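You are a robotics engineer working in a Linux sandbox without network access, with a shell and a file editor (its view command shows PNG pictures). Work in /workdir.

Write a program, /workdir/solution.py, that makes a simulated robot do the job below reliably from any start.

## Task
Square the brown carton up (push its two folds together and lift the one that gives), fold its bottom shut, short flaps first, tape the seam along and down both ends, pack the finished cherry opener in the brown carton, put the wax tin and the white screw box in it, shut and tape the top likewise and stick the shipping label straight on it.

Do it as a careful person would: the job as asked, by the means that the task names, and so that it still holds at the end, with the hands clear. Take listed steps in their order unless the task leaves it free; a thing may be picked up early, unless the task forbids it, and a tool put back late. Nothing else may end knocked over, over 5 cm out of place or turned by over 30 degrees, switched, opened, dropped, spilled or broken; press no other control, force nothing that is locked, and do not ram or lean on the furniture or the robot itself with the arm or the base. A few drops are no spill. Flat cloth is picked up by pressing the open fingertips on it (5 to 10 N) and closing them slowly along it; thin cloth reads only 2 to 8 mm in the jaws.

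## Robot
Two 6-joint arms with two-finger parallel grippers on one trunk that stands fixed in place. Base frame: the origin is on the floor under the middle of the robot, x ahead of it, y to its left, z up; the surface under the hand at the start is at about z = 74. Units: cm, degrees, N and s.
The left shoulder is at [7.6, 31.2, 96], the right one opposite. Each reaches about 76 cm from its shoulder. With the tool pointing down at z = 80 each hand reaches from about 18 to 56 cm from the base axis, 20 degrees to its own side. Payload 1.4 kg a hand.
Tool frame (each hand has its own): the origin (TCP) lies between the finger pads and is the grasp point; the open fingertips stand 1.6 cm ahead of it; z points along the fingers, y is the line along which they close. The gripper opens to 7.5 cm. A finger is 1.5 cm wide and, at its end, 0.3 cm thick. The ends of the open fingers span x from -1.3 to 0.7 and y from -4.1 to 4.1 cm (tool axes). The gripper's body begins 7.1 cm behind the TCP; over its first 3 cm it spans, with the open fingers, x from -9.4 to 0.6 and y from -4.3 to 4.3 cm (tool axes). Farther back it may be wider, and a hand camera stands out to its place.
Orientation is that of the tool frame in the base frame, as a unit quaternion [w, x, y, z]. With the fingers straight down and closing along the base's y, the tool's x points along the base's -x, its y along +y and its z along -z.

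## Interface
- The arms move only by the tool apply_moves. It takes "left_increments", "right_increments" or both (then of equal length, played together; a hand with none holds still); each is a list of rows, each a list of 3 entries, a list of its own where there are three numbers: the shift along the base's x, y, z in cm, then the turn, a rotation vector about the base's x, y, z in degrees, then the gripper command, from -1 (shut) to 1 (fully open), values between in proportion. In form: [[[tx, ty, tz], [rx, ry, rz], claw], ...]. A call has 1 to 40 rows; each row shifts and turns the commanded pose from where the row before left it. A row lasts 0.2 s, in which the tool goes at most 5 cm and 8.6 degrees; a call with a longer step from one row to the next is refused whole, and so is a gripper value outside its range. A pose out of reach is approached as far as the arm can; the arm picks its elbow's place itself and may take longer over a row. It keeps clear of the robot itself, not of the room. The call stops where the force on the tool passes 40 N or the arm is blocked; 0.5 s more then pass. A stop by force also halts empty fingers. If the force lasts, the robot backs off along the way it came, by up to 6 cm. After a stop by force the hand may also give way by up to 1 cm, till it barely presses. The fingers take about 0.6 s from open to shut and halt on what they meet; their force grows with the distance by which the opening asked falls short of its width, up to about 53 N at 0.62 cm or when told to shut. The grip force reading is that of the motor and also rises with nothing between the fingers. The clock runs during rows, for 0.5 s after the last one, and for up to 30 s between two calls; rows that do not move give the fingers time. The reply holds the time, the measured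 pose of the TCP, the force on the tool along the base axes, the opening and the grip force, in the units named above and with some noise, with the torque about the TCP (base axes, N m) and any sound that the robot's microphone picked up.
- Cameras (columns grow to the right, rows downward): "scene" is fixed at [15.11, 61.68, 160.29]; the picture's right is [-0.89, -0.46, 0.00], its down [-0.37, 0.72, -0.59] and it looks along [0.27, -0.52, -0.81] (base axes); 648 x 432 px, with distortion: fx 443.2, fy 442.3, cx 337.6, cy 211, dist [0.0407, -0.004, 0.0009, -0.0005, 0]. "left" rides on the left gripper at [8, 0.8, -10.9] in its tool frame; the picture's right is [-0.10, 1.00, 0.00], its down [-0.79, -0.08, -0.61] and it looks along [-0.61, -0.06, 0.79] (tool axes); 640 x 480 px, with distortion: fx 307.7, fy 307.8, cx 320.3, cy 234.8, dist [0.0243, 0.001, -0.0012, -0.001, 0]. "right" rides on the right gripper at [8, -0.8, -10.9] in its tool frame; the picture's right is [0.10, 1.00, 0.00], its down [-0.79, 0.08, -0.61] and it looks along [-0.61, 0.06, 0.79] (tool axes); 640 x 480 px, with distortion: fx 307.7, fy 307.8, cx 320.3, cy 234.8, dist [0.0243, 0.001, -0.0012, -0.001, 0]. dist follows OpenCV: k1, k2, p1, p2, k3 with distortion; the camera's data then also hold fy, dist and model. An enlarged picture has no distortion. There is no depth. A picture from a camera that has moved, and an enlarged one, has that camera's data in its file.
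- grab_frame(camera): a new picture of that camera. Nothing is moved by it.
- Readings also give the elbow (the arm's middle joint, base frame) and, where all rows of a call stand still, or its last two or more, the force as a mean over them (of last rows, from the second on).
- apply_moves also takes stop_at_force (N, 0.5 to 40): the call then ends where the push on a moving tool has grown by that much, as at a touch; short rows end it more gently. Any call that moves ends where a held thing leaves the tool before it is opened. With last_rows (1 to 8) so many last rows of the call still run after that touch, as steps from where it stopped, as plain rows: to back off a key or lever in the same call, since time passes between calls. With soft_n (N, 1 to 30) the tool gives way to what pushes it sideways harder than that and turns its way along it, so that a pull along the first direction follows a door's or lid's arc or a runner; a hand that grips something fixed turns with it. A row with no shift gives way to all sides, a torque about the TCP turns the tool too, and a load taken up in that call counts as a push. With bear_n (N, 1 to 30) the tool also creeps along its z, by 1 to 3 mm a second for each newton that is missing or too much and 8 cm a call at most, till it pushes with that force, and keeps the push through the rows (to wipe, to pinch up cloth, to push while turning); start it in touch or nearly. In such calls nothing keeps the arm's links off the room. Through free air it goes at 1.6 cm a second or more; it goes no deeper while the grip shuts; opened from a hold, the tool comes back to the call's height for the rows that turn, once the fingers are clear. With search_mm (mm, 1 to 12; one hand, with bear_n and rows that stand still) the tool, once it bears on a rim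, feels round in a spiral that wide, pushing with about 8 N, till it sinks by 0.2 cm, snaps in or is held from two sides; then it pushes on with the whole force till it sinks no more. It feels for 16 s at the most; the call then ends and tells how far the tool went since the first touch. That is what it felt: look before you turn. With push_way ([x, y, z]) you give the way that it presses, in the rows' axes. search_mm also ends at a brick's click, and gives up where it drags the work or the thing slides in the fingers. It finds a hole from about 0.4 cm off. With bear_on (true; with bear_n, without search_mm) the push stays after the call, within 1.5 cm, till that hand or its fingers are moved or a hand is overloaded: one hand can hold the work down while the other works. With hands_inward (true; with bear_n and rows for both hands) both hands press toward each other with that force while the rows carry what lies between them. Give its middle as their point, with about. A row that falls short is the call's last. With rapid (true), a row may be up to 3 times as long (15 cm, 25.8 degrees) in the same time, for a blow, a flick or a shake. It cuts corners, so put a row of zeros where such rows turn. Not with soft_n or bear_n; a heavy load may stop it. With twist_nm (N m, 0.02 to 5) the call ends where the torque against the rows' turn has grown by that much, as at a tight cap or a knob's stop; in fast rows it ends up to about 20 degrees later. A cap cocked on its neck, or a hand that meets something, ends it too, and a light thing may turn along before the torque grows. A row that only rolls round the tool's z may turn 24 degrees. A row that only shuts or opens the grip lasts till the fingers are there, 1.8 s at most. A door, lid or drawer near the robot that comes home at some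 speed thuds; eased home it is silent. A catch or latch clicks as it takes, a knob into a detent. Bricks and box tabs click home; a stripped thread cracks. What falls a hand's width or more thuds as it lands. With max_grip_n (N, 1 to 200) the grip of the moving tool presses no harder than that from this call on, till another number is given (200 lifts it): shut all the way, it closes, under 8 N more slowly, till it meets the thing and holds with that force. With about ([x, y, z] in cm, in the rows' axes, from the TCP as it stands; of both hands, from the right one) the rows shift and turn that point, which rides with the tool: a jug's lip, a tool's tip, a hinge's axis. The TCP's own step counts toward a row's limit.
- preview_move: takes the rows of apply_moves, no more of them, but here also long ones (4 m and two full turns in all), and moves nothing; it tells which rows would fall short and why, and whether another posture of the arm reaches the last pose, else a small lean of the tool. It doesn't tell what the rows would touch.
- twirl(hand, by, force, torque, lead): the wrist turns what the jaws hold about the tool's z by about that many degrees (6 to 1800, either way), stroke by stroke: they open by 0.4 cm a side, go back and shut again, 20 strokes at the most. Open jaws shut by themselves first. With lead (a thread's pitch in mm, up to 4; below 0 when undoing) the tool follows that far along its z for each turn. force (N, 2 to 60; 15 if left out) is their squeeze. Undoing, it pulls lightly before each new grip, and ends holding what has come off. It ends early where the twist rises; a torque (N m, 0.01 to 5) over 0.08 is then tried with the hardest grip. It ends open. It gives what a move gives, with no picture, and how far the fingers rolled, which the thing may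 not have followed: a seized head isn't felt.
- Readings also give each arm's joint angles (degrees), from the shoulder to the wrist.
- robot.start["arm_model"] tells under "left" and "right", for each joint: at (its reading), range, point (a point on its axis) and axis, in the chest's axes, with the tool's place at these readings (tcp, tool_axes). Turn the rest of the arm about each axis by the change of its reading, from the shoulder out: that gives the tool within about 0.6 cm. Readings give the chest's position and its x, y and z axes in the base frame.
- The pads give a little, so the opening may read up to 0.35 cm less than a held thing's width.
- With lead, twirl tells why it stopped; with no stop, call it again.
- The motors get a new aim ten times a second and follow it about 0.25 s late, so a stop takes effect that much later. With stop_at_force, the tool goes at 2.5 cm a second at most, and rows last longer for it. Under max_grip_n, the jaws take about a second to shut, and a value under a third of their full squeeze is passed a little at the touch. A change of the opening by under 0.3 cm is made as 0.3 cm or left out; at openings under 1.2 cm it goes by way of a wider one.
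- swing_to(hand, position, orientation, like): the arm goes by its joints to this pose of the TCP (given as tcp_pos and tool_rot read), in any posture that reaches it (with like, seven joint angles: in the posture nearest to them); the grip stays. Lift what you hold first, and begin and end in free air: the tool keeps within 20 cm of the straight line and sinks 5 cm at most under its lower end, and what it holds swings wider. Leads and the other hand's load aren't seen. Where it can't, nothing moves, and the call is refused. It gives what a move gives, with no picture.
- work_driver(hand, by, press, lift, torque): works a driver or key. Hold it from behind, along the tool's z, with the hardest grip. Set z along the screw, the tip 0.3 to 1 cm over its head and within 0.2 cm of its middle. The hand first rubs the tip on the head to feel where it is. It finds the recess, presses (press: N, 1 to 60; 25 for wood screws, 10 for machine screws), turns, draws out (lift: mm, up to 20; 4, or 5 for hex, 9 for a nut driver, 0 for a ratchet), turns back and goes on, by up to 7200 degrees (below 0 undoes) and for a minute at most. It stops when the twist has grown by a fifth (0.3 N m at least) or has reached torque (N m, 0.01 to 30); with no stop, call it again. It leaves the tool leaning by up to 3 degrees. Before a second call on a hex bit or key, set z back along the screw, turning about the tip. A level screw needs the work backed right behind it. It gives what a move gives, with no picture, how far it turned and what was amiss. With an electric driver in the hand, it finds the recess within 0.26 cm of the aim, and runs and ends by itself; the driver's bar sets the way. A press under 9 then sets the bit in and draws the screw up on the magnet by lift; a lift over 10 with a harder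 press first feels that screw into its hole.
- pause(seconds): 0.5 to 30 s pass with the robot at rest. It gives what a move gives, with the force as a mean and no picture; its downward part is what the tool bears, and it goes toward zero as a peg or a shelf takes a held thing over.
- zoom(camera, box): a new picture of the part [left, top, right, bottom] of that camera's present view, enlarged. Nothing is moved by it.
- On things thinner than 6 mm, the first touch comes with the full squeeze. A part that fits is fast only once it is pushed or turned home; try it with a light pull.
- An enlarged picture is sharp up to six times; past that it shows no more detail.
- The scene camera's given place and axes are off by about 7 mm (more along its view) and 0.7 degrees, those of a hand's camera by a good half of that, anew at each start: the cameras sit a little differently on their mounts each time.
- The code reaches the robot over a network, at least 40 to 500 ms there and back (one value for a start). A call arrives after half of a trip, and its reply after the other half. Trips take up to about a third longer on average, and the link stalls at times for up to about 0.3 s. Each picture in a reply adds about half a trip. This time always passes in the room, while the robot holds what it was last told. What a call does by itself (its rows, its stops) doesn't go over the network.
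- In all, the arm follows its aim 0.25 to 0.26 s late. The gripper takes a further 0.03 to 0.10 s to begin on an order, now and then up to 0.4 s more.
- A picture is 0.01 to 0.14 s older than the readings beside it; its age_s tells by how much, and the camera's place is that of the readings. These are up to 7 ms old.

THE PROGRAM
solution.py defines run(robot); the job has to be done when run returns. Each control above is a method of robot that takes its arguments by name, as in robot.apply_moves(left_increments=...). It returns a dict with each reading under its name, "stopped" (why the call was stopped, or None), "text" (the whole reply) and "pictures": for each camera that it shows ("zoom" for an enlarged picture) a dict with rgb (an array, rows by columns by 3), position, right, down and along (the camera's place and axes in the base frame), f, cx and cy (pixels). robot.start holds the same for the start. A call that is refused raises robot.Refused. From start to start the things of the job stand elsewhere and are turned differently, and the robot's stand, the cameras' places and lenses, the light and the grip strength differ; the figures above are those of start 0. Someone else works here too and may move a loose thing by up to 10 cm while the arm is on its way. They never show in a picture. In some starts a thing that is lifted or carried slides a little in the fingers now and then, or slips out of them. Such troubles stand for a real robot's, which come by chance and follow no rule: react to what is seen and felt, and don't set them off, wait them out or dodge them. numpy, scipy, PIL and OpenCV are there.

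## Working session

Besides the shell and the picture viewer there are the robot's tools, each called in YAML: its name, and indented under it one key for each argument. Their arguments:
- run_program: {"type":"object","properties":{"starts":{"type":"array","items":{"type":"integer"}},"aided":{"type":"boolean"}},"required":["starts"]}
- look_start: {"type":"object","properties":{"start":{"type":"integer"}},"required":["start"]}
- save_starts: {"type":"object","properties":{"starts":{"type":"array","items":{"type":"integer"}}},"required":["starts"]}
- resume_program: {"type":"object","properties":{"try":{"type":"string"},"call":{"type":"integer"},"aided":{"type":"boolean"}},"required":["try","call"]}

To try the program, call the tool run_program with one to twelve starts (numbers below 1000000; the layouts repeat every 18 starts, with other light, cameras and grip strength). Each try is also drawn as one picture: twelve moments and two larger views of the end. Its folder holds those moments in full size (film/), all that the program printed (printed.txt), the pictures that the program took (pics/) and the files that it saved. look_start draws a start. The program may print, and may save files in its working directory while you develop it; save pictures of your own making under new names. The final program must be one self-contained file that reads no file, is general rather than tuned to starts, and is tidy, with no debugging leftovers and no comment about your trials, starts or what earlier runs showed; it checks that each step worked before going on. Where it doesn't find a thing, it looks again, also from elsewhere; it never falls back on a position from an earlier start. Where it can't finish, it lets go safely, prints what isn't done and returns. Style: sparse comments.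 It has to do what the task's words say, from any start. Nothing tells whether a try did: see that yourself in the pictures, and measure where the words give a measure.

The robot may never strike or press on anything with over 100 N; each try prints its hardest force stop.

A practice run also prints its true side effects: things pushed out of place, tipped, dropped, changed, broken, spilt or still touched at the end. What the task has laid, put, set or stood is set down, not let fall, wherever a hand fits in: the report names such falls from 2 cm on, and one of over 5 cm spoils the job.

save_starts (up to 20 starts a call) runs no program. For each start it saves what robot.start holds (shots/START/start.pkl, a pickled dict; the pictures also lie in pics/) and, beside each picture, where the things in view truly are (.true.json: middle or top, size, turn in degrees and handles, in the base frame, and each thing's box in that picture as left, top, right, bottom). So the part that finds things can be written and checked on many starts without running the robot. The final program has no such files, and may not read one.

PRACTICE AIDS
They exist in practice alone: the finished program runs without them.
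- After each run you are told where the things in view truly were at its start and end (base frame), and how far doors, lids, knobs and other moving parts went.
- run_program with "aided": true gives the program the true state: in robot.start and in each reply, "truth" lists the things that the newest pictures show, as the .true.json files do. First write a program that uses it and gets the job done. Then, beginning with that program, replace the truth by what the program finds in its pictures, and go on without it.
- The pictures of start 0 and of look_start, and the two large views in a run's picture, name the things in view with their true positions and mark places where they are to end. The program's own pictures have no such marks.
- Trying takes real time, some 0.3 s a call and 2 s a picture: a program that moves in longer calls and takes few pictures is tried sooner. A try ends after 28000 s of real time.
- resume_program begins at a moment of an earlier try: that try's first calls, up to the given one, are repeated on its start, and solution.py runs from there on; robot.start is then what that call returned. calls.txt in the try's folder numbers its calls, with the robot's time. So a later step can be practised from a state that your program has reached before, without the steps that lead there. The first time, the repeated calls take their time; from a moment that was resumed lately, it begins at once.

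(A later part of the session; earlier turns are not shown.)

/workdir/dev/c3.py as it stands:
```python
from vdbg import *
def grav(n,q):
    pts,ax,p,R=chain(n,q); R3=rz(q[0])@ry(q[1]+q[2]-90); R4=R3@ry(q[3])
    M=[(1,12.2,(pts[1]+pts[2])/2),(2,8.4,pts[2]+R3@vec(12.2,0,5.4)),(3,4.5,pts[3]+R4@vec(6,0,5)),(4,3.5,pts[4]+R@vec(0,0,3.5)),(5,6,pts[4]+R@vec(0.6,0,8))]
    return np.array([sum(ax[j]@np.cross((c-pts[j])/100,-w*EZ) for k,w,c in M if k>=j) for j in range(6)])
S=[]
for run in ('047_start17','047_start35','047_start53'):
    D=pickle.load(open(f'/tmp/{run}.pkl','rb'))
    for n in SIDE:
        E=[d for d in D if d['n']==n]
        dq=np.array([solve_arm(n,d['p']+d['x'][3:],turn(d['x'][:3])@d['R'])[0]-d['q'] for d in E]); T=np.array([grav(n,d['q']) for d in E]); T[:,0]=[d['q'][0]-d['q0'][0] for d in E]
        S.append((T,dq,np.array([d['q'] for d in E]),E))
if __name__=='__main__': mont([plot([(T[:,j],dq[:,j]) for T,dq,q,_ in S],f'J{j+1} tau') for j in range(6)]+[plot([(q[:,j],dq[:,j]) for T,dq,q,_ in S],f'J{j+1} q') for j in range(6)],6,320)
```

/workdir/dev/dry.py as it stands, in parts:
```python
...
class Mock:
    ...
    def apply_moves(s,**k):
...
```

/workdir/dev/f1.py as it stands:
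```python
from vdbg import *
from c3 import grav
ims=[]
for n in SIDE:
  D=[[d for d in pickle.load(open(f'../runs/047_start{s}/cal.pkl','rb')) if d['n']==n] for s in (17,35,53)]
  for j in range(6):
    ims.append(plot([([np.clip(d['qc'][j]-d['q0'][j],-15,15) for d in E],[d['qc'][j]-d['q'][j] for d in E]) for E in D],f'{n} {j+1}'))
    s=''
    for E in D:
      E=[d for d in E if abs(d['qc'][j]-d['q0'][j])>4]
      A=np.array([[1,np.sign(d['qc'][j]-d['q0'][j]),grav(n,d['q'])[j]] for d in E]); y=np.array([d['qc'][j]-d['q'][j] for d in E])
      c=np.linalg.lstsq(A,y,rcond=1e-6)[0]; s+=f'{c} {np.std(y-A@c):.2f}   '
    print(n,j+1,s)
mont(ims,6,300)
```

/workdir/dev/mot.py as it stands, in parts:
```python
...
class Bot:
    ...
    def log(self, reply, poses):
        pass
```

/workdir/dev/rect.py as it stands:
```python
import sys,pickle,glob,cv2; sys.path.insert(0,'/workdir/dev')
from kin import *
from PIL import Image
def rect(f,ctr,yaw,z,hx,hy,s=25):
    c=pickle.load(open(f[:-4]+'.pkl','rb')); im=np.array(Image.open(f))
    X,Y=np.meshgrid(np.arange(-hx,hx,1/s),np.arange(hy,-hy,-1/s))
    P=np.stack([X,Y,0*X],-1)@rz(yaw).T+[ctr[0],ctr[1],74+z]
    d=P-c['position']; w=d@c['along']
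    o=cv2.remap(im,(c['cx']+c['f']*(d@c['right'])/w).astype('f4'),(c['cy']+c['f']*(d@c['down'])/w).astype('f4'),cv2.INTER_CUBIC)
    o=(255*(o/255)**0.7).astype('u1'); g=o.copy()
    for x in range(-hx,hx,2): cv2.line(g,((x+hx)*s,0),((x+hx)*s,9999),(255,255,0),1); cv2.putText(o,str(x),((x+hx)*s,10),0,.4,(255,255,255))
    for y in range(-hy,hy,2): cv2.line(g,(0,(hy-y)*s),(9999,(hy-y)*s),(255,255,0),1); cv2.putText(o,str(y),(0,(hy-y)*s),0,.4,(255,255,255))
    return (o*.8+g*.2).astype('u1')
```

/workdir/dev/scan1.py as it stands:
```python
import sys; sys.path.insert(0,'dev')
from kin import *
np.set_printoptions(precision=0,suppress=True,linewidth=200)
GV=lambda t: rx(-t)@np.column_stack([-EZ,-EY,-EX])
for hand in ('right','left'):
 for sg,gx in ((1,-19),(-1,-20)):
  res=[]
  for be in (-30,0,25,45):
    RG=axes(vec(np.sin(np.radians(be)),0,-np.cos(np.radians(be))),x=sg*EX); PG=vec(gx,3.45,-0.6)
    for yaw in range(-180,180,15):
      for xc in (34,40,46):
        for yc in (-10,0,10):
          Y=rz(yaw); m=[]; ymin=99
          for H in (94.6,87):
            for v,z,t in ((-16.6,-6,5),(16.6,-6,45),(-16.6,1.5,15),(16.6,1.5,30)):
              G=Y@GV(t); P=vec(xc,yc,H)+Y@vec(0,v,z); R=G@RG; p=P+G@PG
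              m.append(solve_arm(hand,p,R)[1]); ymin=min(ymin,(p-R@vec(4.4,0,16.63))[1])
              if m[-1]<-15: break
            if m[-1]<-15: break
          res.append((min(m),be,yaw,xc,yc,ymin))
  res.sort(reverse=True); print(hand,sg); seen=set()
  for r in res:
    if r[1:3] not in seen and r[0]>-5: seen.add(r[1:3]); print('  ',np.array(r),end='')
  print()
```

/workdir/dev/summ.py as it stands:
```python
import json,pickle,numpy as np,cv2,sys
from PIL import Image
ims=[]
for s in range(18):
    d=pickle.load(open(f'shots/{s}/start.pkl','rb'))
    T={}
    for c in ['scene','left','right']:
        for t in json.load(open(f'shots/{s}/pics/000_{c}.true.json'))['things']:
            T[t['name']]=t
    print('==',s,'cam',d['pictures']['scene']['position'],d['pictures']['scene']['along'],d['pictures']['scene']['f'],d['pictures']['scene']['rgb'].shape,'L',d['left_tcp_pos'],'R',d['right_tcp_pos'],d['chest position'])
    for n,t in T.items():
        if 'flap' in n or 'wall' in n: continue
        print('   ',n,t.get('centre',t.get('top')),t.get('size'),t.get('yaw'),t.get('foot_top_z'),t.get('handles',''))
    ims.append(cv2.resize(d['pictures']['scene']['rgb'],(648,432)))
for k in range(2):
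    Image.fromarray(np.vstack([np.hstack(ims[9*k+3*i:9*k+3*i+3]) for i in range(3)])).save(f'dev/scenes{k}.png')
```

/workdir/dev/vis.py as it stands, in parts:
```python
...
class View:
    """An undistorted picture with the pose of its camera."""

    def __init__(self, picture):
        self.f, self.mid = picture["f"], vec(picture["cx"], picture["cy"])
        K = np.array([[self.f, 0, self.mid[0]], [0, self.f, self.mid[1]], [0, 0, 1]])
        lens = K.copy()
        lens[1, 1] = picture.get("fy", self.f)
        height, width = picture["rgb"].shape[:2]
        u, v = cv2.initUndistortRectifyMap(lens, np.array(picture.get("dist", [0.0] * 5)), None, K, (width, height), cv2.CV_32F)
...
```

View /workdir/dev/m.png

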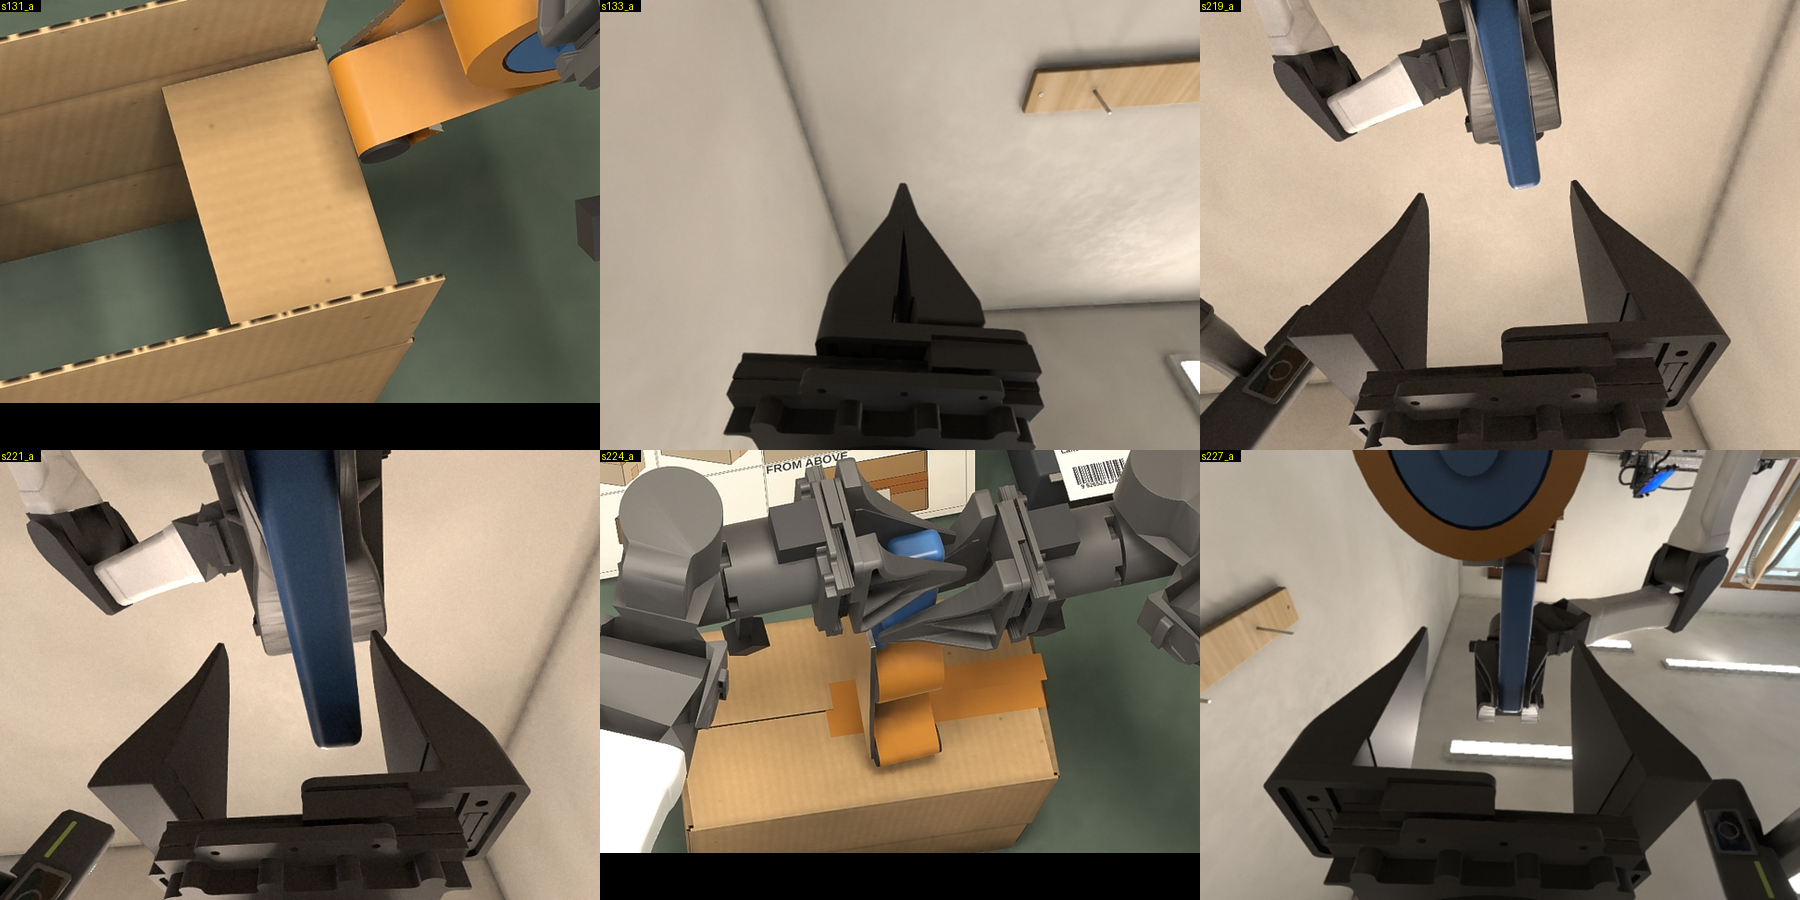

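```bash
mkdir -p /workdir/src /workdir/old; cd /workdir; mv dev/exp*.py dev/s[0-9].py dev/scan1.py dev/fit?.py dev/rect.py dev/summ.py dev/f1.py old/; cd src
cat > 10_geo.py <<'E'
"""Squares, packs, tapes and labels a carton. Units: cm, degrees, N. Poses are 4x4 matrices or stacks of them."""
import re
from collections import namedtuple

import cv2
import numpy as np
from numpy.linalg import inv, norm
from scipy.spatial.transform import Rotation


class Trouble(Exception):
    """A step went wrong."""


class Slipped(Trouble):
    """A held thing left the fingers."""


# ---------------------------------------------------------------- geometry

EX, EY, EZ = np.eye(3)
HERE = np.eye(4)


def vec(*parts):
    return np.stack(np.broadcast_arrays(*parts), -1).astype(float)


def unit(v):
    return v / (norm(v, axis=-1, keepdims=True) + 1e-12)


def ramp(x, low, high):
    return np.clip((x - low) / (high - low), 0, 1)


def sincos(angle):
    return np.sin(np.radians(angle)), np.cos(np.radians(angle))


def grid(*ranges):
    return [a.ravel().astype(float) for a in np.meshgrid(*ranges, indexing="ij")]


def at(x=0, y=0, z=0):
    p = vec(x, y, z)
    T = np.zeros(p.shape[:-1] + (4, 4)) + HERE
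    T[..., :3, 3] = p
    return T


def turn_in_plane(i, j, angle):
    s, c = sincos(angle)
    T = np.zeros(np.shape(angle) + (4, 4)) + HERE
    T[..., i, i], T[..., j, j], T[..., j, i], T[..., i, j] = c, c, s, -s
    return T


def rx(angle):
    return turn_in_plane(1, 2, angle)


def ry(angle):
    return turn_in_plane(2, 0, angle)


def rz(angle):
    return turn_in_plane(0, 1, angle)


def turn(rotvec):
    T = np.zeros(np.shape(rotvec)[:-1] + (4, 4)) + HERE
    T[..., :3, :3] = Rotation.from_rotvec(np.radians(rotvec)).as_matrix()
    return T


def rotvec(T):
    return np.degrees(Rotation.from_matrix(T[..., :3, :3]).as_rotvec())


def pos(T):
    return T[..., :3, 3]


def yaw(T):
    return np.degrees(np.arctan2(-T[..., 0, 1], T[..., 1, 1]))


def along(T, vectors):
    return vectors @ np.swapaxes(T[..., :3, :3], -1, -2)


def apply(T, points):
    return along(T, points) + (pos(T) if np.ndim(points) == 1 else pos(T)[..., None, :])


def between(A, B, shares):
    T = turn(np.outer(shares, rotvec(B @ inv(A)))) @ A
    T[:, :3, 3] = pos(A) + np.outer(shares, pos(B) - pos(A))
    return T


Solid = namedtuple("Solid", "frame corners edges")


def prism(outline, low, high, frame=HERE):
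    n = len(outline)
    rims = [(k + i, k + (i + 1) % n) for k in (0, n) for i in range(n)]
    corners = np.array([[*p, z] for z in (low, high) for p in outline], float)
    return Solid(frame, corners, np.array(rims + [(i, i + n) for i in range(n)]))


def block(xs, ys, zs, frame=HERE):
    return prism([(xs[0], ys[0]), (xs[1], ys[0]), (xs[1], ys[1]), (xs[0], ys[1])], *zs, frame)


def drum(x, y, radius, low, high, sides=20):
    return prism(vec(*sincos(np.arange(sides) * 360 / sides)) * radius + (x, y), low, high)


def placed(T, solids):
    return [Solid(T @ s.frame, s.corners, s.edges) for s in solids]


def corners(solids):
    return np.vstack([apply(s.frame, s.corners) for s in solids])


def distance(points, solid):
    """Signed distance to the solid's bounding box."""
    low, high = solid.corners.min(0), solid.corners.max(0)
    d = np.abs((points - pos(solid.frame)) @ solid.frame[:3, :3] - (low + high) / 2) - (high - low) / 2
    deepest = np.maximum(np.maximum(d[..., 0], d[..., 1]), d[..., 2])
    return np.sqrt(np.maximum(d, 0) ** 2 @ np.ones(3)) + np.minimum(deepest, 0)


E
cat > 20_arms.py <<'E'
# ---------------------------------------------------------------- arms

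JOINT_LOW = vec(-148, -88, 2, -88, -88, -118)
JOINT_HIGH = vec(148, 118, 175, 88, 88, 118)
JOINT_AXES = (2, 1, 1, 1, 2, 0)
JOINT_GIVE = np.degrees(1 / vec(80, 80, 80, 10, 10, 10))  # degrees per N m
UNREAD_GIVE = vec(0.1, 0.1, 0.1, 0.1, 0.1, 0.1)  # flex behind the motors, as a share of their own
OPEN = 7.5
DOWN = ry(180)
TIP = vec(-0.3, 0, 1.6)
BY_TIP = at(*-TIP)

# Balls (x, y, z, radius) that cover the links, by the link's number.
LINK_BALLS = {
    1: np.array([(0, 0, 0, 5), (0, 0, 7, 4.5), (0, 0, 13, 4.5), (0, 0, 20, 4.5), (0, 0, 26.4, 5)]),
    2: np.array([(4, 0, 5, 4.5), (10, 0, 6, 4), (15, 0, 6, 4), (20, 0, 6, 4)]),
    3: np.array([(0, 0, 0, 4.8), (4, 0, 3, 4.3), (7.4, 0, 6, 4.5)]),
    6: np.array([(-4.4, 0, -16.6, 4.5), (-4.4, 0, -12, 3.6), (-2, 2.3, -8.3, 2.8), (-2, -2.3, -8.3, 2.8),
                 (-6.8, 2.3, -8.3, 2.8), (-6.8, -2.3, -8.3, 2.8), (8.3, 0, -12, 2.2), (4, 0, -12.5, 1)]),
}
FINGER_BALLS = np.array([(0.3, 0.1, 1.2, 0.4), (-0.9, 0.1, 1.2, 0.4), (0, 0.2, -0.6, 0.7), (-1.6, 0.2, -0.8, 0.7),
                         (-0.5, 0.7, -2.6, 1.2), (-2.8, 0.7, -3, 1.2), (-1, 1.2, -5, 1.7), (-4.8, 1.2, -5.4, 1.7)])
UPPER_ARM, FOREARM_END = 5, 12

Load = namedtuple("Load", "name pose weight centre balls")


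def links(side, q):
    """The frames of the six links and of the tool."""
    q = np.moveaxis(q, -1, 0)
    frames = [at(6, 30 * side, 96) @ rz(q[0])]
    for step in (at(2) @ ry(q[1]), at(z=26.4) @ ry(q[2] - 90), at(24.5, 0, 6) @ ry(q[3]),
                 at(7.4) @ rz(q[4]), rx(q[5]), ry(90) @ at(4.4, 0, 16.63)):
        frames.append(frames[-1] @ step)
    return frames


def joints(side, T):
    """Joint angles for a tool pose, and how much farther the arm could stretch."""
    wrist = apply(T, vec(-4.4, 0, -16.63)) - vec(6, 30 * side, 96)
    swing = np.arctan2(wrist[..., 1], wrist[..., 0])
    M = rz(-np.degrees(swing)) @ T @ ry(-90)
    pitch = np.arctan2(-M[..., 2, 0], M[..., 0, 0])
    out = norm(wrist[..., :2], axis=-1) - 2 - 7.4 * np.cos(pitch)
    up = wrist[..., 2] + 7.4 * np.sin(pitch)
    a, b, d = 26.4, np.hypot(24.5, 6), np.hypot(out, up)
    shoulder = np.arctan2(out, up) - np.arccos(np.clip((a * a + d * d - b * b) / (2 * a * d), -1, 1))
    elbow = np.pi - np.arccos(np.clip((a * a + b * b - d * d) / (2 * a * b), -1, 1)) + np.arctan2(6, 24.5)
    return np.degrees(vec(swing, shoulder, elbow, pitch - shoulder - elbow + np.pi / 2,
                          np.arcsin(np.clip(M[..., 1, 0], -1, 1)), np.arctan2(-M[..., 1, 2], M[..., 1, 1]))), a + b - d


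class Arm:
    """One arm. Poses and angles are the true ones: the readings corrected by the calibration."""

    def __init__(self, name, reply):
        self.name, self.side = name, 1 if name == "left" else -1
        self.offset, self.base = np.zeros(6), HERE
        self.trim, self.width, self.load = np.zeros(6), OPEN, None
        self.sent = None
        self.read(reply)
        self.relax()

    def read(self, reply):
        w, *xyz = reply[self.name + "_tool_rot"]
        self.read_pose = at(*reply[self.name + "_tcp_pos"])
        self.read_pose[:3, :3] = Rotation.from_quat([*xyz, w]).as_matrix()
        self.opening = reply[self.name + "_opening"]
        if self.sent is None:
            self.sent = self.read_pose
        motors = joints(self.side, self.read_pose)[0]
        self.lag = joints(self.side, self.sent)[0] - motors
        self.raw = motors - UNREAD_GIVE * self.lag

    def relax(self):
        self.goal, self.push, self.point = self.pose, np.zeros(3), TIP

    @property
    def q(self):
        return self.raw + self.offset

    @property
    def pose(self):
        return self.tool(self.q)

    def tool(self, q):
        return self.base @ links(self.side, q)[-1]

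    def solve(self, T):
        """Joint angles for a pose and their margin to the limits, below 0 if it is out of reach."""
        q, spare = joints(self.side, inv(self.base) @ T)
        motors = q - self.offset
        return q, np.minimum(np.minimum(motors - JOINT_LOW, JOINT_HIGH - motors).min(-1), 6 * spare)

    def levers(self, q, point):
        """Joint torques per newton at a point of the tool."""
        frames = links(self.side, q)
        p = apply(frames[-1], point)
        return np.stack([np.cross(F[..., :3, k], p - pos(F)) / 100 for F, k in zip(frames, JOINT_AXES)], -2)

    def carrying(self, q):
        if not self.load:
            return 0
        return self.levers(q, apply(self.load.pose, self.load.centre))[..., 2] * self.load.weight

    def command(self, q, push):
        """The pose to ask for, so that the soft joints stand at q while the hand pushes."""
        torque = (self.levers(q, self.point) * push[..., None, :]).sum(-1) + self.carrying(q)
        motors = q - self.offset + self.trim + torque * JOINT_GIVE * (1 + UNREAD_GIVE)
        return links(self.side, np.clip(motors, np.maximum(JOINT_LOW + 0.5, vec(*[-180] * 2, 19, *[-180] * 3)), JOINT_HIGH - 0.5))[-1]

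    def felt(self):
        """The push that the joints' lag shows."""
        weight = 1 / vec(0.5, 0.8, 0.8, 0.08, 0.08, 0.08)
        torque = self.lag / JOINT_GIVE - self.carrying(self.q)
        return np.linalg.lstsq(self.levers(self.q, self.point) * weight[:, None], torque * weight, rcond=None)[0]

    def balls(self, q, width=None):
        width = self.width if width is None else width
        frames = links(self.side, q)
        parts = list(LINK_BALLS.items())
        parts += [(6, (FINGER_BALLS + (0, width / 2, 0, 0)) * (1, s, 1, 1)) for s in (1, -1)]
        if self.load:
            parts.append((6, np.c_[apply(self.load.pose, self.load.balls[:, :3]), self.load.balls[:, 3]]))
        centres = np.concatenate([apply(frames[k], b[:, :3]) for k, b in parts], -2) + pos(self.base)
        return centres, np.concatenate([b[:, 3] for _, b in parts])

    def way(self, poses, push=(0, 0, 0), point=None):
        """A straight way through poses, pushing at a point of the tool."""
        poses = np.reshape(poses, (-1, 4, 4))
        push = np.reshape(push, (-1, 3))
        count = max(len(poses), len(push))
        return self, poses * np.ones((count, 1, 1)), push * np.ones((count, 1)), self.point if point is None else point


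def ball_gap(a, radii_a, b, radii_b):
    squares = (a ** 2).sum(-1)[..., None] + (b ** 2).sum(-1)[..., None, :] - 2 * a @ np.swapaxes(b, -1, -2)
    return (np.sqrt(np.abs(squares)) - radii_a[:, None] - radii_b).min((-1, -2))


PLATFORM = block((-12, 12), (-40, 40), (70, 89.5))
MAST_RADIUS = 4


class Motion:
    """Moves the arms round whatever self.room holds."""

    def __init__(self, robot):
        self.robot = robot
        self.arms = self.left, self.right = Arm("left", robot.start), Arm("right", robot.start)
        self.room = {}
        self.heard = ""
        self.random = np.random.RandomState(0)

    def other(self, arm):
        return self.right if arm is self.left else self.left

    def take(self, reply):
        """Read a reply; raise if the call ended early."""
        short = re.findall(r"(left|right) hand out of reach", reply["text"])
        self.heard += " " + str(reply.get("heard", ""))
        for arm in self.arms:
            if reply["stopped"] or arm.name in short:
                arm.sent = None
            arm.read(reply)
        if reply["stopped"] or short:
            for arm in self.arms:
                arm.relax()
            why = reply["stopped"] or "a pose was out of reach"
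            raise (Slipped if "left the tool" in why else Trouble)(why)

    def pause(self, seconds):
        self.take(self.robot.pause(seconds=seconds))

    def send(self, commands, **options):
        """Play each arm's commanded poses together, in rows no longer than the robot takes."""
        paths = {arm: np.concatenate([[arm.sent], poses]) for arm, poses in commands.items()}
        parts = np.max([np.maximum(norm(np.diff(pos(P), axis=0), axis=1) / 4.9, norm(rotvec(P[1:] @ inv(P[:-1])), axis=1) / 8.5)
                        for P in paths.values()], 0).astype(int) + 1
        paths = {arm: np.concatenate([P[:1]] + [between(A, B, np.arange(1, n + 1) / n) for A, B, n in zip(P, P[1:], parts)])
                 for arm, P in paths.items()}
        for first in range(0, parts.sum(), 40):
            rows = {}
            for arm, P in paths.items():
                P = P[first:first + 41]
                steps = zip(np.diff(pos(P), axis=0).tolist(), rotvec(P[1:] @ inv(P[:-1])).tolist())
                rows[arm.name + "_increments"] = [[*step, float(2 * arm.width / OPEN - 1)] for step in steps]
            reply = self.robot.apply_moves(**rows, **options)
            played = max(map(int, re.findall(r"hand out of reach.*?row (\d+)", reply["text"])), default=40)
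            for arm, P in paths.items():
                arm.sent = P[first:first + played + 1][-1]
            self.take(reply)

    def move(self, *ways, step=2.0, spin=6.0, **options):
        """Follow straight ways with one hand, or with both in step."""
        count = max(len(w[1]) for w in ways)
        stations = np.arange(count + 1)
        paths = [(arm, np.concatenate([[arm.goal], P])[np.minimum(stations, len(P))],
                  np.vstack([arm.push, F])[np.minimum(stations, len(P))], point) for arm, P, F, point in ways]
        parts = np.max([np.max([norm(np.diff(apply(P, point), axis=0), axis=1) / step, norm(np.diff(F, axis=0), axis=1) / (3 * step),
                                norm(rotvec(P[1:] @ inv(P[:-1])), axis=1) / spin], 0) for _, P, F, point in paths], 0).astype(int) + 1
        shares = [np.arange(1, n + 1) / n for n in parts]
        commands = {}
        for arm, P, F, point in paths:
            q, margin = arm.solve(np.concatenate([between(A, B, s) for A, B, s in zip(P, P[1:], shares)]))
            if margin.min() < -6:
                raise Trouble(f"the {arm.name} hand cannot reach its way")
            arm.point = point
            commands[arm] = arm.command(q, np.vstack([a + np.outer(s, b - a) for a, b, s in zip(F, F[1:], shares)]))
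        for arm, P, F, _ in paths:
            arm.goal, arm.push = P[-1], F[-1]
        self.send(commands, **options)

    def shift(self, arm, by, **options):
        self.move(arm.way(at(*by) @ arm.goal), **options)

    def settle(self, *arms, within=0.15):
        """Trim away what friction leaves between the hands and their goals."""
        for _ in range(3):
            late = [arm for arm in arms if norm(apply(arm.pose, arm.point) - apply(arm.goal, arm.point)) > within]
            if not late:
                return
            for arm in late:
                arm.trim = arm.trim + np.clip(arm.solve(arm.goal)[0] - arm.q, -1.5, 1.5)
            self.move(*[arm.way(arm.goal, arm.push) for arm in late])

    def grip(self, arm, width, force=None):
        arm.width = width
        self.move(arm.way(arm.goal, arm.push), **({"max_grip_n": force} if force else {}))

    def clearance(self, arm, q, skip=(), width=None):
        """The least gap between the arm at q and the room, the robot's body and the other arm."""
        centres, radii = arm.balls(q, arm.opening if width is None and arm.load else width)
        gaps = [(norm(centres[..., :2], axis=-1) - radii - MAST_RADIUS).min(-1),
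                (distance(centres, PLATFORM) - radii)[..., UPPER_ARM:].min(-1),
                ball_gap(centres[..., FOREARM_END:, :], radii[FOREARM_END:], centres[..., :UPPER_ARM, :], radii[:UPPER_ARM])]
        other = self.other(arm)
        if "arms" not in skip:
            gaps.append(ball_gap(centres, radii, *other.balls(other.q, other.opening)))
        gaps += [(distance(centres, solid) - radii).min(-1)
                 for name, solids in self.room.items() if name not in skip for solid in solids]
        return np.min(gaps, 0)

    def rate(self, arm, poses, skip=(), width=None, room=2.5):
        """How comfortably the arm stands at each pose: 1 at best, below 0 where it cannot."""
        q, margin = arm.solve(poses)
        rating = np.asarray(np.minimum(margin / 15, 1))
        rating[rating > 0] = np.minimum(rating[rating > 0], self.clearance(arm, q[rating > 0], skip, width) / room)
        return rating

    def route(self, arm, goal, skip=(), room=2.5):
        """Joint angles to pass on the way to a goal, found by growing a tree from each end."""
        width = arm.opening if arm.load else max(arm.width, arm.opening)
        ends = np.array([arm.solve(arm.goal)[0], goal])
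        tight = self.clearance(arm, ends, skip, width) - 0.3
        pace = vec(1, 1, 1, 0.7, 0.6, 0.5)

        def free(a, b):
            """For stacks of joint-space lines, the share of each that is free."""
            count = int(norm((b - a) * pace, axis=-1).max() / 3.5) + 2
            q = a[:, None] + (b - a)[:, None] * np.linspace(0, 1, count + 1)[1:, None]
            need = np.minimum((tight + 0.06 * norm((q[..., None, :] - ends) * pace, axis=-1)).min(-1), room)
            return np.cumprod(self.clearance(arm, q, skip, width) >= need, 1).mean(1)

        if free(ends[:1], ends[1:])[0] == 1:
            return ends
        trees = [[[ends[0]]], [[ends[1]]]]
        for attempt in range(24):
            grown, facing = trees[attempt % 2], trees[1 - attempt % 2]
            aims = ends[0] + np.outer(self.random.rand(30), ends[1] - ends[0])
            aims = np.clip(aims + self.random.randn(30, 6) * (14 + attempt) / pace, JOINT_LOW + vec(8, 8, 25, 8, 8, 8), JOINT_HIGH - 8)

            def nearest(tree, targets):
                tips = np.array([path[-1] for path in tree])
                k = norm((tips - targets[:, None]) * pace, axis=2).argmin(1)
                return [tree[i] for i in k], tips[k]

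            stems, tips = nearest(grown, aims)
            shares = free(tips, aims)
            tips = tips + (aims - tips) * shares[:, None]
            new = [stem + [tip] for stem, tip in zip(stems, tips)]
            grown += [path for path, share in zip(new, shares) if share > 0]
            rests, meets = nearest(facing, tips)
            paths = [np.array(a + b[::-1]) for a, b, share in zip(new, rests, free(tips, meets)) if share == 1]
            if paths:
                path = min(paths, key=lambda p: norm(np.diff(p, axis=0) * pace, axis=1).sum())
                return path[::-1] if attempt % 2 else path
        raise Trouble(f"the {arm.name} arm finds no free way")

    def travel(self, arm, pose, width=None, skip=()):
        """Go to a pose through free air."""
        goal, margin = arm.solve(pose)
        if margin < -3:
            raise Trouble(f"the {arm.name} hand cannot reach its goal")
        if width is not None:
            arm.width = width
        path = self.route(arm, goal, skip)
        q = np.vstack([np.linspace(a, b, 60) for a, b in zip(path, path[1:])])
        P = arm.tool(q)
        rows = np.maximum(norm(np.diff(pos(P), axis=0), axis=1) / 4.5, norm(rotvec(P[1:] @ inv(P[:-1])), axis=1) / 7.8)
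        rows = np.r_[0, np.cumsum(np.maximum(rows, np.abs(np.diff(q, axis=0)).max(1) / 9))]
        marks = np.r_[np.linspace(0, max(rows[-1] - 0.4, 0), int(rows[-1]) + 2)[1:], rows[-1]]
        q = vec(*[np.interp(marks, rows, angles) for angles in q.T])
        arm.goal, arm.push, arm.point, arm.trim = pose, np.zeros(3), TIP, np.zeros(6)
        self.send({arm: arm.command(q, np.zeros(3))})

    def rest(self, arm):
        """Draw the arm up and aside."""
        self.travel(arm, arm.tool(vec(5 + 5 * arm.side, -25, 95, 55, 0, 0)))


E
cat > 30_vision.py <<'E'
# ---------------------------------------------------------------- pictures

def hand_solids(opening):
    finger = np.array([(0.7, 0, 1.6), (-1.3, 0, 1.6), (-1.3, 0.4, 1.6), (0.7, 0.4, 1.6), (0.8, 0, -7.1),
                       (-9.4, 0, -7.1), (0.8, 2.8, -6.5), (0.8, 2.6, -4.5), (-4, 3, -5)]) + (0, opening / 2, 0)
    return [block((-9.5, 1.5), (-5.75, 5.75), (-14.7, -6.9))] + [Solid(HERE, finger * (1, s, 1), None) for s in (1, -1)]


class View:
    """An undistorted picture with the pose of its camera."""

    def __init__(self, picture, cast=(0, 0)):
        self.f, self.mid, self.cast = picture["f"], vec(picture["cx"], picture["cy"]), cast
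        ideal = np.array([[self.f, 0, self.mid[0]], [0, self.f, self.mid[1]], [0, 0, 1]])
        lens = ideal.copy()
        lens[1, 1] = picture.get("fy", self.f)
        height, width = picture["rgb"].shape[:2]
        u, v = cv2.initUndistortRectifyMap(lens, np.array(picture.get("dist", [0.0] * 5)), None, ideal, (width, height), cv2.CV_32F)
        rgb = cv2.remap(np.ascontiguousarray(picture["rgb"]), u, v, cv2.INTER_LINEAR, borderMode=cv2.BORDER_REPLICATE)
        self.rgb = cv2.GaussianBlur(rgb, (0, 0), 0.8)
        self.size = vec(width, height)
        self.hidden = self.rim = (u < 0) | (v < 0) | (u > width - 1) | (v > height - 1)
        ahead = unit(vec(*picture["along"]))
        down = unit(np.cross(ahead, picture["right"]))
        self.pose = at(*picture["position"])
        self.pose[:3, :3] = vec(np.cross(down, ahead), down, ahead)

    def tones(self):
        """Log ratios of red to green and of green to blue, and brightness."""
        r, g, b = cv2.split(np.log(self.rgb + np.float32(6)))
        return r - g - np.float32(self.cast[0]), g - b - np.float32(self.cast[1]), np.exp(np.maximum(np.maximum(r, g), b)) - 6

    def project(self, points):
        d = (points - pos(self.pose)) @ self.pose[:3, :3]
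        return self.mid + self.f * d[..., :2] / np.maximum(d[..., 2:], 1e-3)

    def ray(self, uv):
        xy = (uv - self.mid) / self.f
        return along(self.pose, vec(xy[..., 0], xy[..., 1], 1))

    def paint(self, solids, grow=0):
        mask = np.zeros(self.rim.shape, np.uint8)
        for solid in solids:
            points = corners([solid])
            depth = (points - pos(self.pose)) @ self.pose[:3, 2] - 1
            ahead, behind = points[depth > 0], points[depth <= 0]
            if len(ahead):
                share = depth[depth > 0][:, None] / (depth[depth > 0][:, None] - depth[depth <= 0])
                cuts = ahead[:, None] + (behind - ahead[:, None]) * share[..., None]
                uv = self.project(np.vstack([ahead, cuts.reshape(-1, 3)]))
                cv2.fillConvexPoly(mask, cv2.convexHull(np.round(uv * 8).astype(np.int32)), 1, shift=3)
        return (cv2.dilate(mask, np.ones((2 * grow + 1,) * 2, np.uint8)) if grow else mask) > 0

    def paint_balls(self, centres, radii):
        mask = np.zeros(self.rim.shape, np.uint8)
        depths = (centres - pos(self.pose)) @ self.pose[:3, 2]
        for uv, radius, depth in zip(self.project(centres), radii, depths):
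            if depth > radius:
                cv2.circle(mask, (int(uv[0]), int(uv[1])), int(self.f * radius / depth) + 4, 1, -1)
        return mask > 0


def sample(image, uv, outside=0.0):
    places = np.clip(uv, -9, 9999).astype(np.float32).reshape(-1, uv.shape[-2], 2)
    got = cv2.remap(np.asarray(image, np.float32), places, None, cv2.INTER_LINEAR, borderValue=outside)
    return got.reshape(uv.shape[:-1] + image.shape[2:])


def shown(views, colour, points):
    """For each point, how well the views that see it agree with a colour, and how many do see it."""
    total, count = 0, 0
    for view in views:
        uv = view.project(points)
        seen = sample(view.hidden, uv, 1.0) == 0
        total, count = total + seen * sample(colour(*view.tones()), uv), count + seen
    return total / np.maximum(count, 1), count


def outline(view, solids, pitch=6):
    """Points on the solids' common silhouette, as corner pairs and shares between them, with outward normals."""
    points = corners(solids)
    firsts = np.cumsum([0] + [len(s.corners) for s in solids])
    edges = np.vstack([s.edges + k for s, k in zip(solids, firsts)])
    span = norm(np.diff(view.project(points)[edges], axis=1)[:, 0], axis=1)
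    count = np.clip(np.round(span / pitch), span > 2.5, 80).astype(int)
    pairs = np.repeat(edges, count, axis=0)
    share = np.concatenate([(np.arange(n) + 0.5) / max(n, 1) for n in count])[:, None]
    a, b = points[pairs[:, 0]], points[pairs[:, 1]]
    marks = a + (b - a) * share
    uv = view.project(marks)
    normal = unit((view.project(marks + (b - a) * 1e-3) - uv)[:, ::-1] * (1, -1))
    if not len(uv):
        return pairs, share, normal
    one, other = sample(view.paint(solids), np.array([uv + 1.5 * normal, uv - 1.5 * normal]))
    keep = (np.abs(one - other) > 0.7) & ((marks - pos(view.pose)) @ view.pose[:3, 2] > 3)
    keep &= np.all((uv > 6) & (uv < view.size - 7), axis=1)
    return pairs[keep], share[keep], (normal * np.sign(other - one)[:, None])[keep]


def find_edges(view, score, uv, normal, reach):
    """How far along each normal the thing ends in the picture, whether it does, and whether that could be seen."""
    steps = np.arange(-reach - 4, reach + 5)
    lines = uv[:, None] + normal[:, None] * steps[:, None]
    inside, hidden = sample(score, lines) / 255, sample(view.hidden, lines, 1.0) > 0
    k = np.arange(4, len(steps) - 4)
    drop = (inside[:, k - 2] + inside[:, k - 3] - inside[:, k + 2] - inside[:, k + 3]) / 2
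    drop[hidden[:, k - 4] | hidden[:, k] | hidden[:, k + 4]] = 0
    change = norm(np.gradient(sample(view.rgb, lines), axis=1), axis=2)
    sharp = change[:, k] / (change[:, k] + 15)
    best = np.argmax((drop > 0.4) * (drop + sharp) * (1 - 0.35 * np.abs(steps[k]) / reach), axis=1)
    rows = np.arange(len(uv))
    near = k[best][:, None] + np.arange(-2, 3)
    weight = change[rows[:, None], near] ** 2 + 1e-6
    return (steps[near] * weight).sum(1) / weight.sum(1), drop[rows, best] > 0.4, ~hidden[:, reach:reach + 9].any(1)


def fit(views, model, guess, spread, reaches=(24, 14, 8, 4, 3), start=None):
    """Fit a model's silhouettes to pictures; model(x) gives solids by their colour and may move the cameras.

    Returns the parameters and the share of the visible outline that matches."""
    guess, spread = np.array(guess, float), np.array(spread, float)
    x = np.array(guess if start is None else start, float)
    free = np.flatnonzero(spread)
    scores = [(view, colour, (255 * colour(*view.tones())).astype(np.uint8)) for view in views for colour in model(x)]

    def seen(x):
        points = {colour: corners(solids) for colour, solids in model(x).items()}
        return [view.project(points[colour][pairs[:, 0]] * (1 - share) + points[colour][pairs[:, 1]] * share)
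                for (view, colour, _), (pairs, share, _) in zip(scores, marks)]

    def across(x):
        return np.concatenate([(uv * mark[2]).sum(1) for uv, mark in zip(seen(x), marks)])

    for reach in reaches:
        parts = model(x)
        marks = [outline(view, parts[colour]) for view, colour, _ in scores]
        found = [find_edges(view, score, uv, mark[2], reach)
                 for (view, _, score), uv, mark in zip(scores, seen(x), marks) if len(uv)]
        if not found:
            return x, 0.0
        gap, good, clear = (np.concatenate(part) for part in zip(*found))
        now = across(x)
        slope = np.column_stack([across(x + np.eye(len(x))[i] * spread[i] * 0.01) - now for i in free]) * 100
        step = np.zeros(len(free))
        for scale in (reach, reach / 2, reach / 4, reach / 4):
            weight = good / (1 + ((gap - slope @ step) / scale) ** 2) / (2 + reach / 2) ** 2
            step = np.linalg.solve(slope.T @ (slope * weight[:, None]) + np.eye(len(free)),
                                   slope.T @ (weight * gap) - (x - guess)[free] / spread[free])
        x[free] += step * spread[free]
    model(x)
    return x, np.sum(good & (np.abs(gap - slope @ step) < 0.7 * reach)) / max(clear.sum(), 12)


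def search(views, colour, solids, height, xs, ys, yaws, count=3, cell=0.5):
    """The likeliest places (x, y, yaw) of a shape whose section at this height has a colour."""
    X, Y = np.meshgrid(np.arange(*xs, cell), np.arange(*ys, cell))
    score, seen = shown(views, colour, vec(X, Y, height))
    plan = ((score - 0.4) * (seen > 0)).astype(np.float32)
    half = int(norm(corners(solids)[:, :2], axis=1).max() / cell) + 5
    matches = []
    for angle in yaws:
        shape = np.zeros((2 * half + 1,) * 2, np.float32)
        for solid in placed(rz(angle), solids):
            cv2.fillConvexPoly(shape, cv2.convexHull(np.round(corners([solid])[:, :2] / cell + half).astype(np.int32)), 1)
        ring = cv2.dilate(shape, np.ones((9, 9), np.uint8)) - cv2.dilate(shape, np.ones((3, 3), np.uint8))
        matches.append(cv2.filter2D(plan, -1, shape / shape.sum() - 0.7 * ring / ring.sum(), borderType=cv2.BORDER_CONSTANT))
    best, angles = np.max(matches, 0), np.argmax(matches, 0)
    places = []
    for _ in range(count):
        k = best.argmax()
        places.append(vec(X.flat[k], Y.flat[k], yaws[angles.flat[k]]))
        best[np.hypot(X - X.flat[k], Y - Y.flat[k]) < 4] = -9
    return places


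E
cat > /workdir/dev/lib.py <<'E'
import glob,pickle,json,sys,time,os
for _f in sorted(glob.glob('/workdir/src/[0-9]*.py')): exec(compile(open(_f).read(),_f,'exec'))
np.set_printoptions(precision=2,suppress=True,linewidth=200)
def load(f):
    c=json.load(open(f[:-4]+'.json')); c['rgb']=cv2.imread(f)[...,::-1]; return c
def draw(v,solids,im=None,col=(255,0,255)):
    im=v.rgb.copy() if im is None else im
    cs,_=cv2.findContours(v.paint(solids).astype(np.uint8),cv2.RETR_LIST,cv2.CHAIN_APPROX_NONE); cv2.drawContours(im,cs,-1,col,1); return im
def mont(ims,cols=3,w=640,f='/workdir/dev/m.png',h=None):
    ims=[cv2.resize(i,(w,h or w*3//4),interpolation=cv2.INTER_AREA) for i in ims]
    while len(ims)%cols: ims.append(ims[0]*0)
    cv2.imwrite(f,np.vstack([np.hstack(ims[i:i+cols]) for i in range(0,len(ims),cols)])[...,::-1])
def layout(k):
    T={}
    for s in (k,k+18):
        for f in glob.glob(f'/workdir/shots/{s}/pics/*.true.json'):
            for t in json.load(open(f))['things']: T.setdefault(t['name'],t)
    if os.path.exists(f'/workdir/dev/truth{k}.json'):
        for n,t in json.load(open(f'/workdir/dev/truth{k}.json')).items(): T.setdefault(n,t)
    return T
E
cat > 40_things.py <<'E'
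# ---------------------------------------------------------------- things

TABLE = 74.0


def brown(red, yellow, bright):
    return ramp(red + yellow, 0.2, 0.36) * ramp(red, 0.0, 0.08) * ramp(bright, 25, 45)


BOARD = 0.36
LONG, WIDE, HIGH, FLAP = 30.36, 16.76, 12.34, 8.2


def carton_solids(shear=90, bottom=(0, 0, 0, 0), top=(0, 0, 0, 0)):
    """The carton lying on its front wall, its bottom toward -x. Flap angles: front, left, back, right."""
    frame, solids = at(y=-LONG / 2), []
    for i, (length, bend) in enumerate(((LONG, 180 - shear), (WIDE, shear), (LONG, 180 - shear), (WIDE, shear))):
        half = HIGH / 2 - BOARD * (i % 2)
        wall = at(z=BOARD * sincos(shear)[1] * (i in (1, 2))) @ frame
        solids.append(block((-half, half), (0, length), (-BOARD / 2, BOARD / 2), wall))
        for end, angles in ((-1, bottom), (1, top)):
            solids.append(block((0, end * FLAP), (0.25, length - 0.25), (-BOARD / 2, BOARD / 2),
                                wall @ at(end * half) @ ry(-end * angles[i])))
        frame = frame @ at(y=length) @ rx(bend)
    return solids


E
cd ../dev; cat > d1.py <<'E'
from lib import *
class R: start=pickle.load(open('/workdir/shots/17/start.pkl','rb'))
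m=Motion(R)
m.room={'a':[block((0,100),(-60,60),(0,84)),block((49,100),(-36,31),(0,101.5)),block((46,100),(-36,31),(0,92)),block((27,100),(35,90),(0,97)),block((50,100),(35,90),(0,109)),block((-90,100),(-90,-42.5),(0,200))]}
rs=np.random.RandomState(1)
flat=[placed(at(x,y,74.18),carton_solids(2)) for x,y in ((30,4),(46,11),(33,-7),(45,-2))]
for arm in m.arms:
    mount=inv(arm.pose)@View(R.start['pictures'][arm.name]).pose; v=View(R.start['pictures'][arm.name]); hid=v.paint(placed(arm.pose,hand_solids(7.5)),8)
    s=arm.side
    Q=rs.uniform(vec(-10,-40,35,-75,-78,-108),vec(70,70,155,80,78,108),(150000,6))*vec(-s,1,1,1,1,1)
    C=arm.tool(Q)@mount; d=vec(38,-6,74)-pos(C); ok=((unit(d)*along(C,unit(vec(0,-.3,1)))).sum(1)>.95)&(unit(d)[:,2]<-.62)&(norm(d,axis=1)>27)&(norm(d,axis=1)<55)
    Q=Q[ok]; Q=Q[m.clearance(arm,Q,('arms',))>4]; Q=Q[(arm.balls(Q)[0][...,1]*s).min(1)>-14][:900]; print(len(Q))
    def cam(q,x): return at(*x[6:9])@links(s,q+x[:6])[-1]@turn(x[9:12])
    sp=vec(*[2]*6,1,1,1,.4,.4,.4)
    def J(q):
        T=cam(q,sp*0); return np.stack([np.r_[rotvec(cam(q,e*sp*.01)@inv(T)),pos(cam(q,e*sp*.01))-pos(T)]*100 for e in np.eye(12)],1)
    H=[]
    for q in Q:
        T=arm.tool(q); j=J(q); h=[]
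        for sol in flat:
            c=corners(sol); lo,hi=c.min(0),c.max(0); t=np.linspace(0,1,25)
            P=np.vstack([vec(lo[0],lo[1]+t*(hi-lo)[1],74),vec(hi[0],lo[1]+t*(hi-lo)[1],74),vec(lo[0]+t*(hi-lo)[0],lo[1],74),vec(lo[0]+t*(hi-lo)[0],hi[1],74)]); D=np.repeat([EY,EX],50,0)
            v.pose=T@mount; uv=v.project(P); n=unit((v.project(P+D*.01)-uv)[:,::-1]*(1,-1)); k=sample(hid,uv,1.)==0; A=[]
            for e in np.eye(6)*.01:
                v.pose=at(*pos(T)+e[3:])@turn(e[:3])@at(*-pos(T))@T@mount; A.append(((v.project(P)-uv)*n).sum(1)[k]*100)
            A=np.array(A); cov=inv(A@A.T/1.5**2+np.eye(6)*1e-4)+np.diag(vec(.2,.2,.2,.12,.12,.12)**2); h.append(j.T@inv(cov)@j)
        H.append(h)
    H=np.array(H)
    W=rs.uniform(vec(-10,-20,35,-70,-70,-108),vec(50,70,150,80,70,108),(3000,6))*vec(-s,1,1,1,1,1); p=pos(arm.tool(W)); W=W[(p[:,2]>74)&(p[:,2]<115)&(p[:,0]>25)&(p[:,0]<55)][:80]
    G=sum(J(q).T@np.diag(vec(.25,.25,.25,1,1,1)**2)@J(q) for q in W)/len(W)
    rest=vec(5+5*s,-25,95,55,0,0)
    TQ=arm.tool(Q)
    def dist(q): return np.maximum(norm(rotvec(TQ@inv(arm.tool(q))),axis=1),np.abs(Q-q).max(1))
    for N in (6,8):
        S=list(rs.choice(len(Q),N))
        for it in range(6):
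            for i in range(N):
                B=np.eye(12)+sum(H[k] for j,k in enumerate(S) if j!=i)
                e=np.sqrt(np.einsum('nkij,ji->nk',inv(B+H),G).mean(1))
                c=e+(dist(Q[S[i-1]] if i else rest)+dist(Q[S[i+1]] if i<N-1 else rest))*4e-5; S[i]=c.argmin()
        print(arm.name,N,e[S[-1]],sum(dist(Q[a])[b] for a,b in zip(S,S[1:]))); print([tuple(r) for r in Q[S].round().astype(int).tolist()])
E
time ./py d1.py
```

```text
774
left 6 0.20985103378116846 544.8081543896876
[(-54, 23, 91, 45, 21, -38), (-7, 3, 140, 14, -67, -49), (-7, -30, 115, 68, -36, 0), (-64, 31, 68, 80, 8, -82), (-68, -29, 126, 47, 39, 60), (-7, 3, 140, 14, -67, -49)]
left 8 0.1836580148487893 413.3730490657609
[(-7, -30, 115, 68, -36, 0), (-68, -29, 126, 47, 39, 60), (-7, 3, 140, 14, -67, -49), (-7, 3, 140, 14, -67, -49), (-7, 3, 140, 14, -67, -49), (-64, 31, 68, 80, 8, -82), (-64, 31, 68, 80, 8, -82), (-54, 23, 91, 45, 21, -38)]
533
right 6 0.21915534435055695 354.95647532816713
[(7, 2, 116, 60, 11, -50), (68, -5, 143, 26, -48, -55), (50, 32, 79, 60, -9, 6), (0, -38, 116, 79, 31, 26), (-4, -20, 152, 37, 56, 46), (64, 25, 88, 78, -21, 99)]
right 8 0.18962756696748218 359.71870225786563
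[(66, -11, 153, -4, -43, -75), (68, -5, 143, 26, -48, -55), (7, 2, 116, 60, 11, -50), (10, 1, 123, 38, 39, -34), (0, -38, 116, 79, 31, 26), (-4, -20, 152, 37, 56, 46), (64, 25, 88, 78, -21, 99), (61, 32, 79, 71, -39, 67)]
real	0m8.668s
user	0m8.352s
sys	0m0.312s
```

```bash
cd /workdir/dev; df -h /workdir | tail -1; du -sh ../runs; cat > t.py <<'E'
from lib import *
D=pickle.load(open('../runs/047_start35/cal.pkl','rb')); print(D[3]['pic'])
M=[]
for d in D[:26]:
    v=View(dict(d['pic'],rgb=np.zeros((480,640,3),np.uint8))); T=at(*d['p']); T[:3,:3]=d['R']; M.append(inv(T)@v.pose)
M=np.array(M); print(pos(M).mean(0),pos(M).std(0),rotvec(M@inv(M[0])).std(0))
for s in range(0,36,5):
    S=pickle.load(open(f'/workdir/shots/{s}/start.pkl','rb'))
    for n in ('left','right'):
        M=inv(Arm(n,S).pose)@View(S['pictures'][n]).pose; print(pos(M),rotvec(M),S['pictures'][n]['cx'],end=' ')
    print()
E
./py t.py
```

```text
/dev/vda        252G  2.2G   80G   3% /
516M	../runs
{'position': array([ 29.53,   5.43, 124.17]), 'right': array([-0.87,  0.22, -0.45]), 'down': array([0.23, 0.97, 0.03]), 'along': array([ 0.44, -0.07, -0.89]), 'f': 307.7, 'cx': 320.3, 'cy': 234.8, 'fy': 307.8, 'dist': array([ 0.02,  0.  , -0.  , -0.  ,  0.  ]), 'model': 'radial', 'age_s': 0.029}
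[  8.02   0.77 -10.94] [0.07 0.09 0.03] [0.06 0.06 0.07]
[  7.88   0.79 -10.9 ] [-28.41 -31.39  91.78] 320.3 [  7.94  -0.78 -10.99] [-30.55 -27.68  81.08] 320.3 
[  7.95   0.87 -10.91] [-28.34 -31.38  91.78] 320.3 [  8.01  -0.71 -10.95] [-30.46 -27.79  81.1 ] 320.3 
[  7.86   0.82 -10.86] [-28.52 -31.43  91.75] 320.3 [  7.97  -0.73 -10.94] [-30.59 -27.77  81.1 ] 320.3 
[  8.13   0.79 -10.88] [-28.49 -31.4   91.74] 320.3 [  8.    -0.79 -10.95] [-30.56 -27.68  81.14] 320.3 
[  7.87   0.88 -10.88] [-28.31 -31.33  91.68] 320.3 [  7.95  -0.77 -10.96] [-30.57 -27.56  81.  ] 320.3 
[  8.11   0.74 -10.9 ] [-28.34 -31.3   91.81] 320.3 [  8.05  -0.83 -10.97] [-30.51 -27.73  81.09] 320.3 
[  7.97   0.91 -10.88] [-28.49 -31.25  91.71] 320.3 [  8.01  -0.73 -10.94] [-30.63 -27.59  81.03] 320.3 
[  8.11   0.81 -10.89] [-28.4  -31.46  91.77] 320.3 [  8.04  -0.77 -10.95] [-30.52 -27.74  81.13] 320.3 
```

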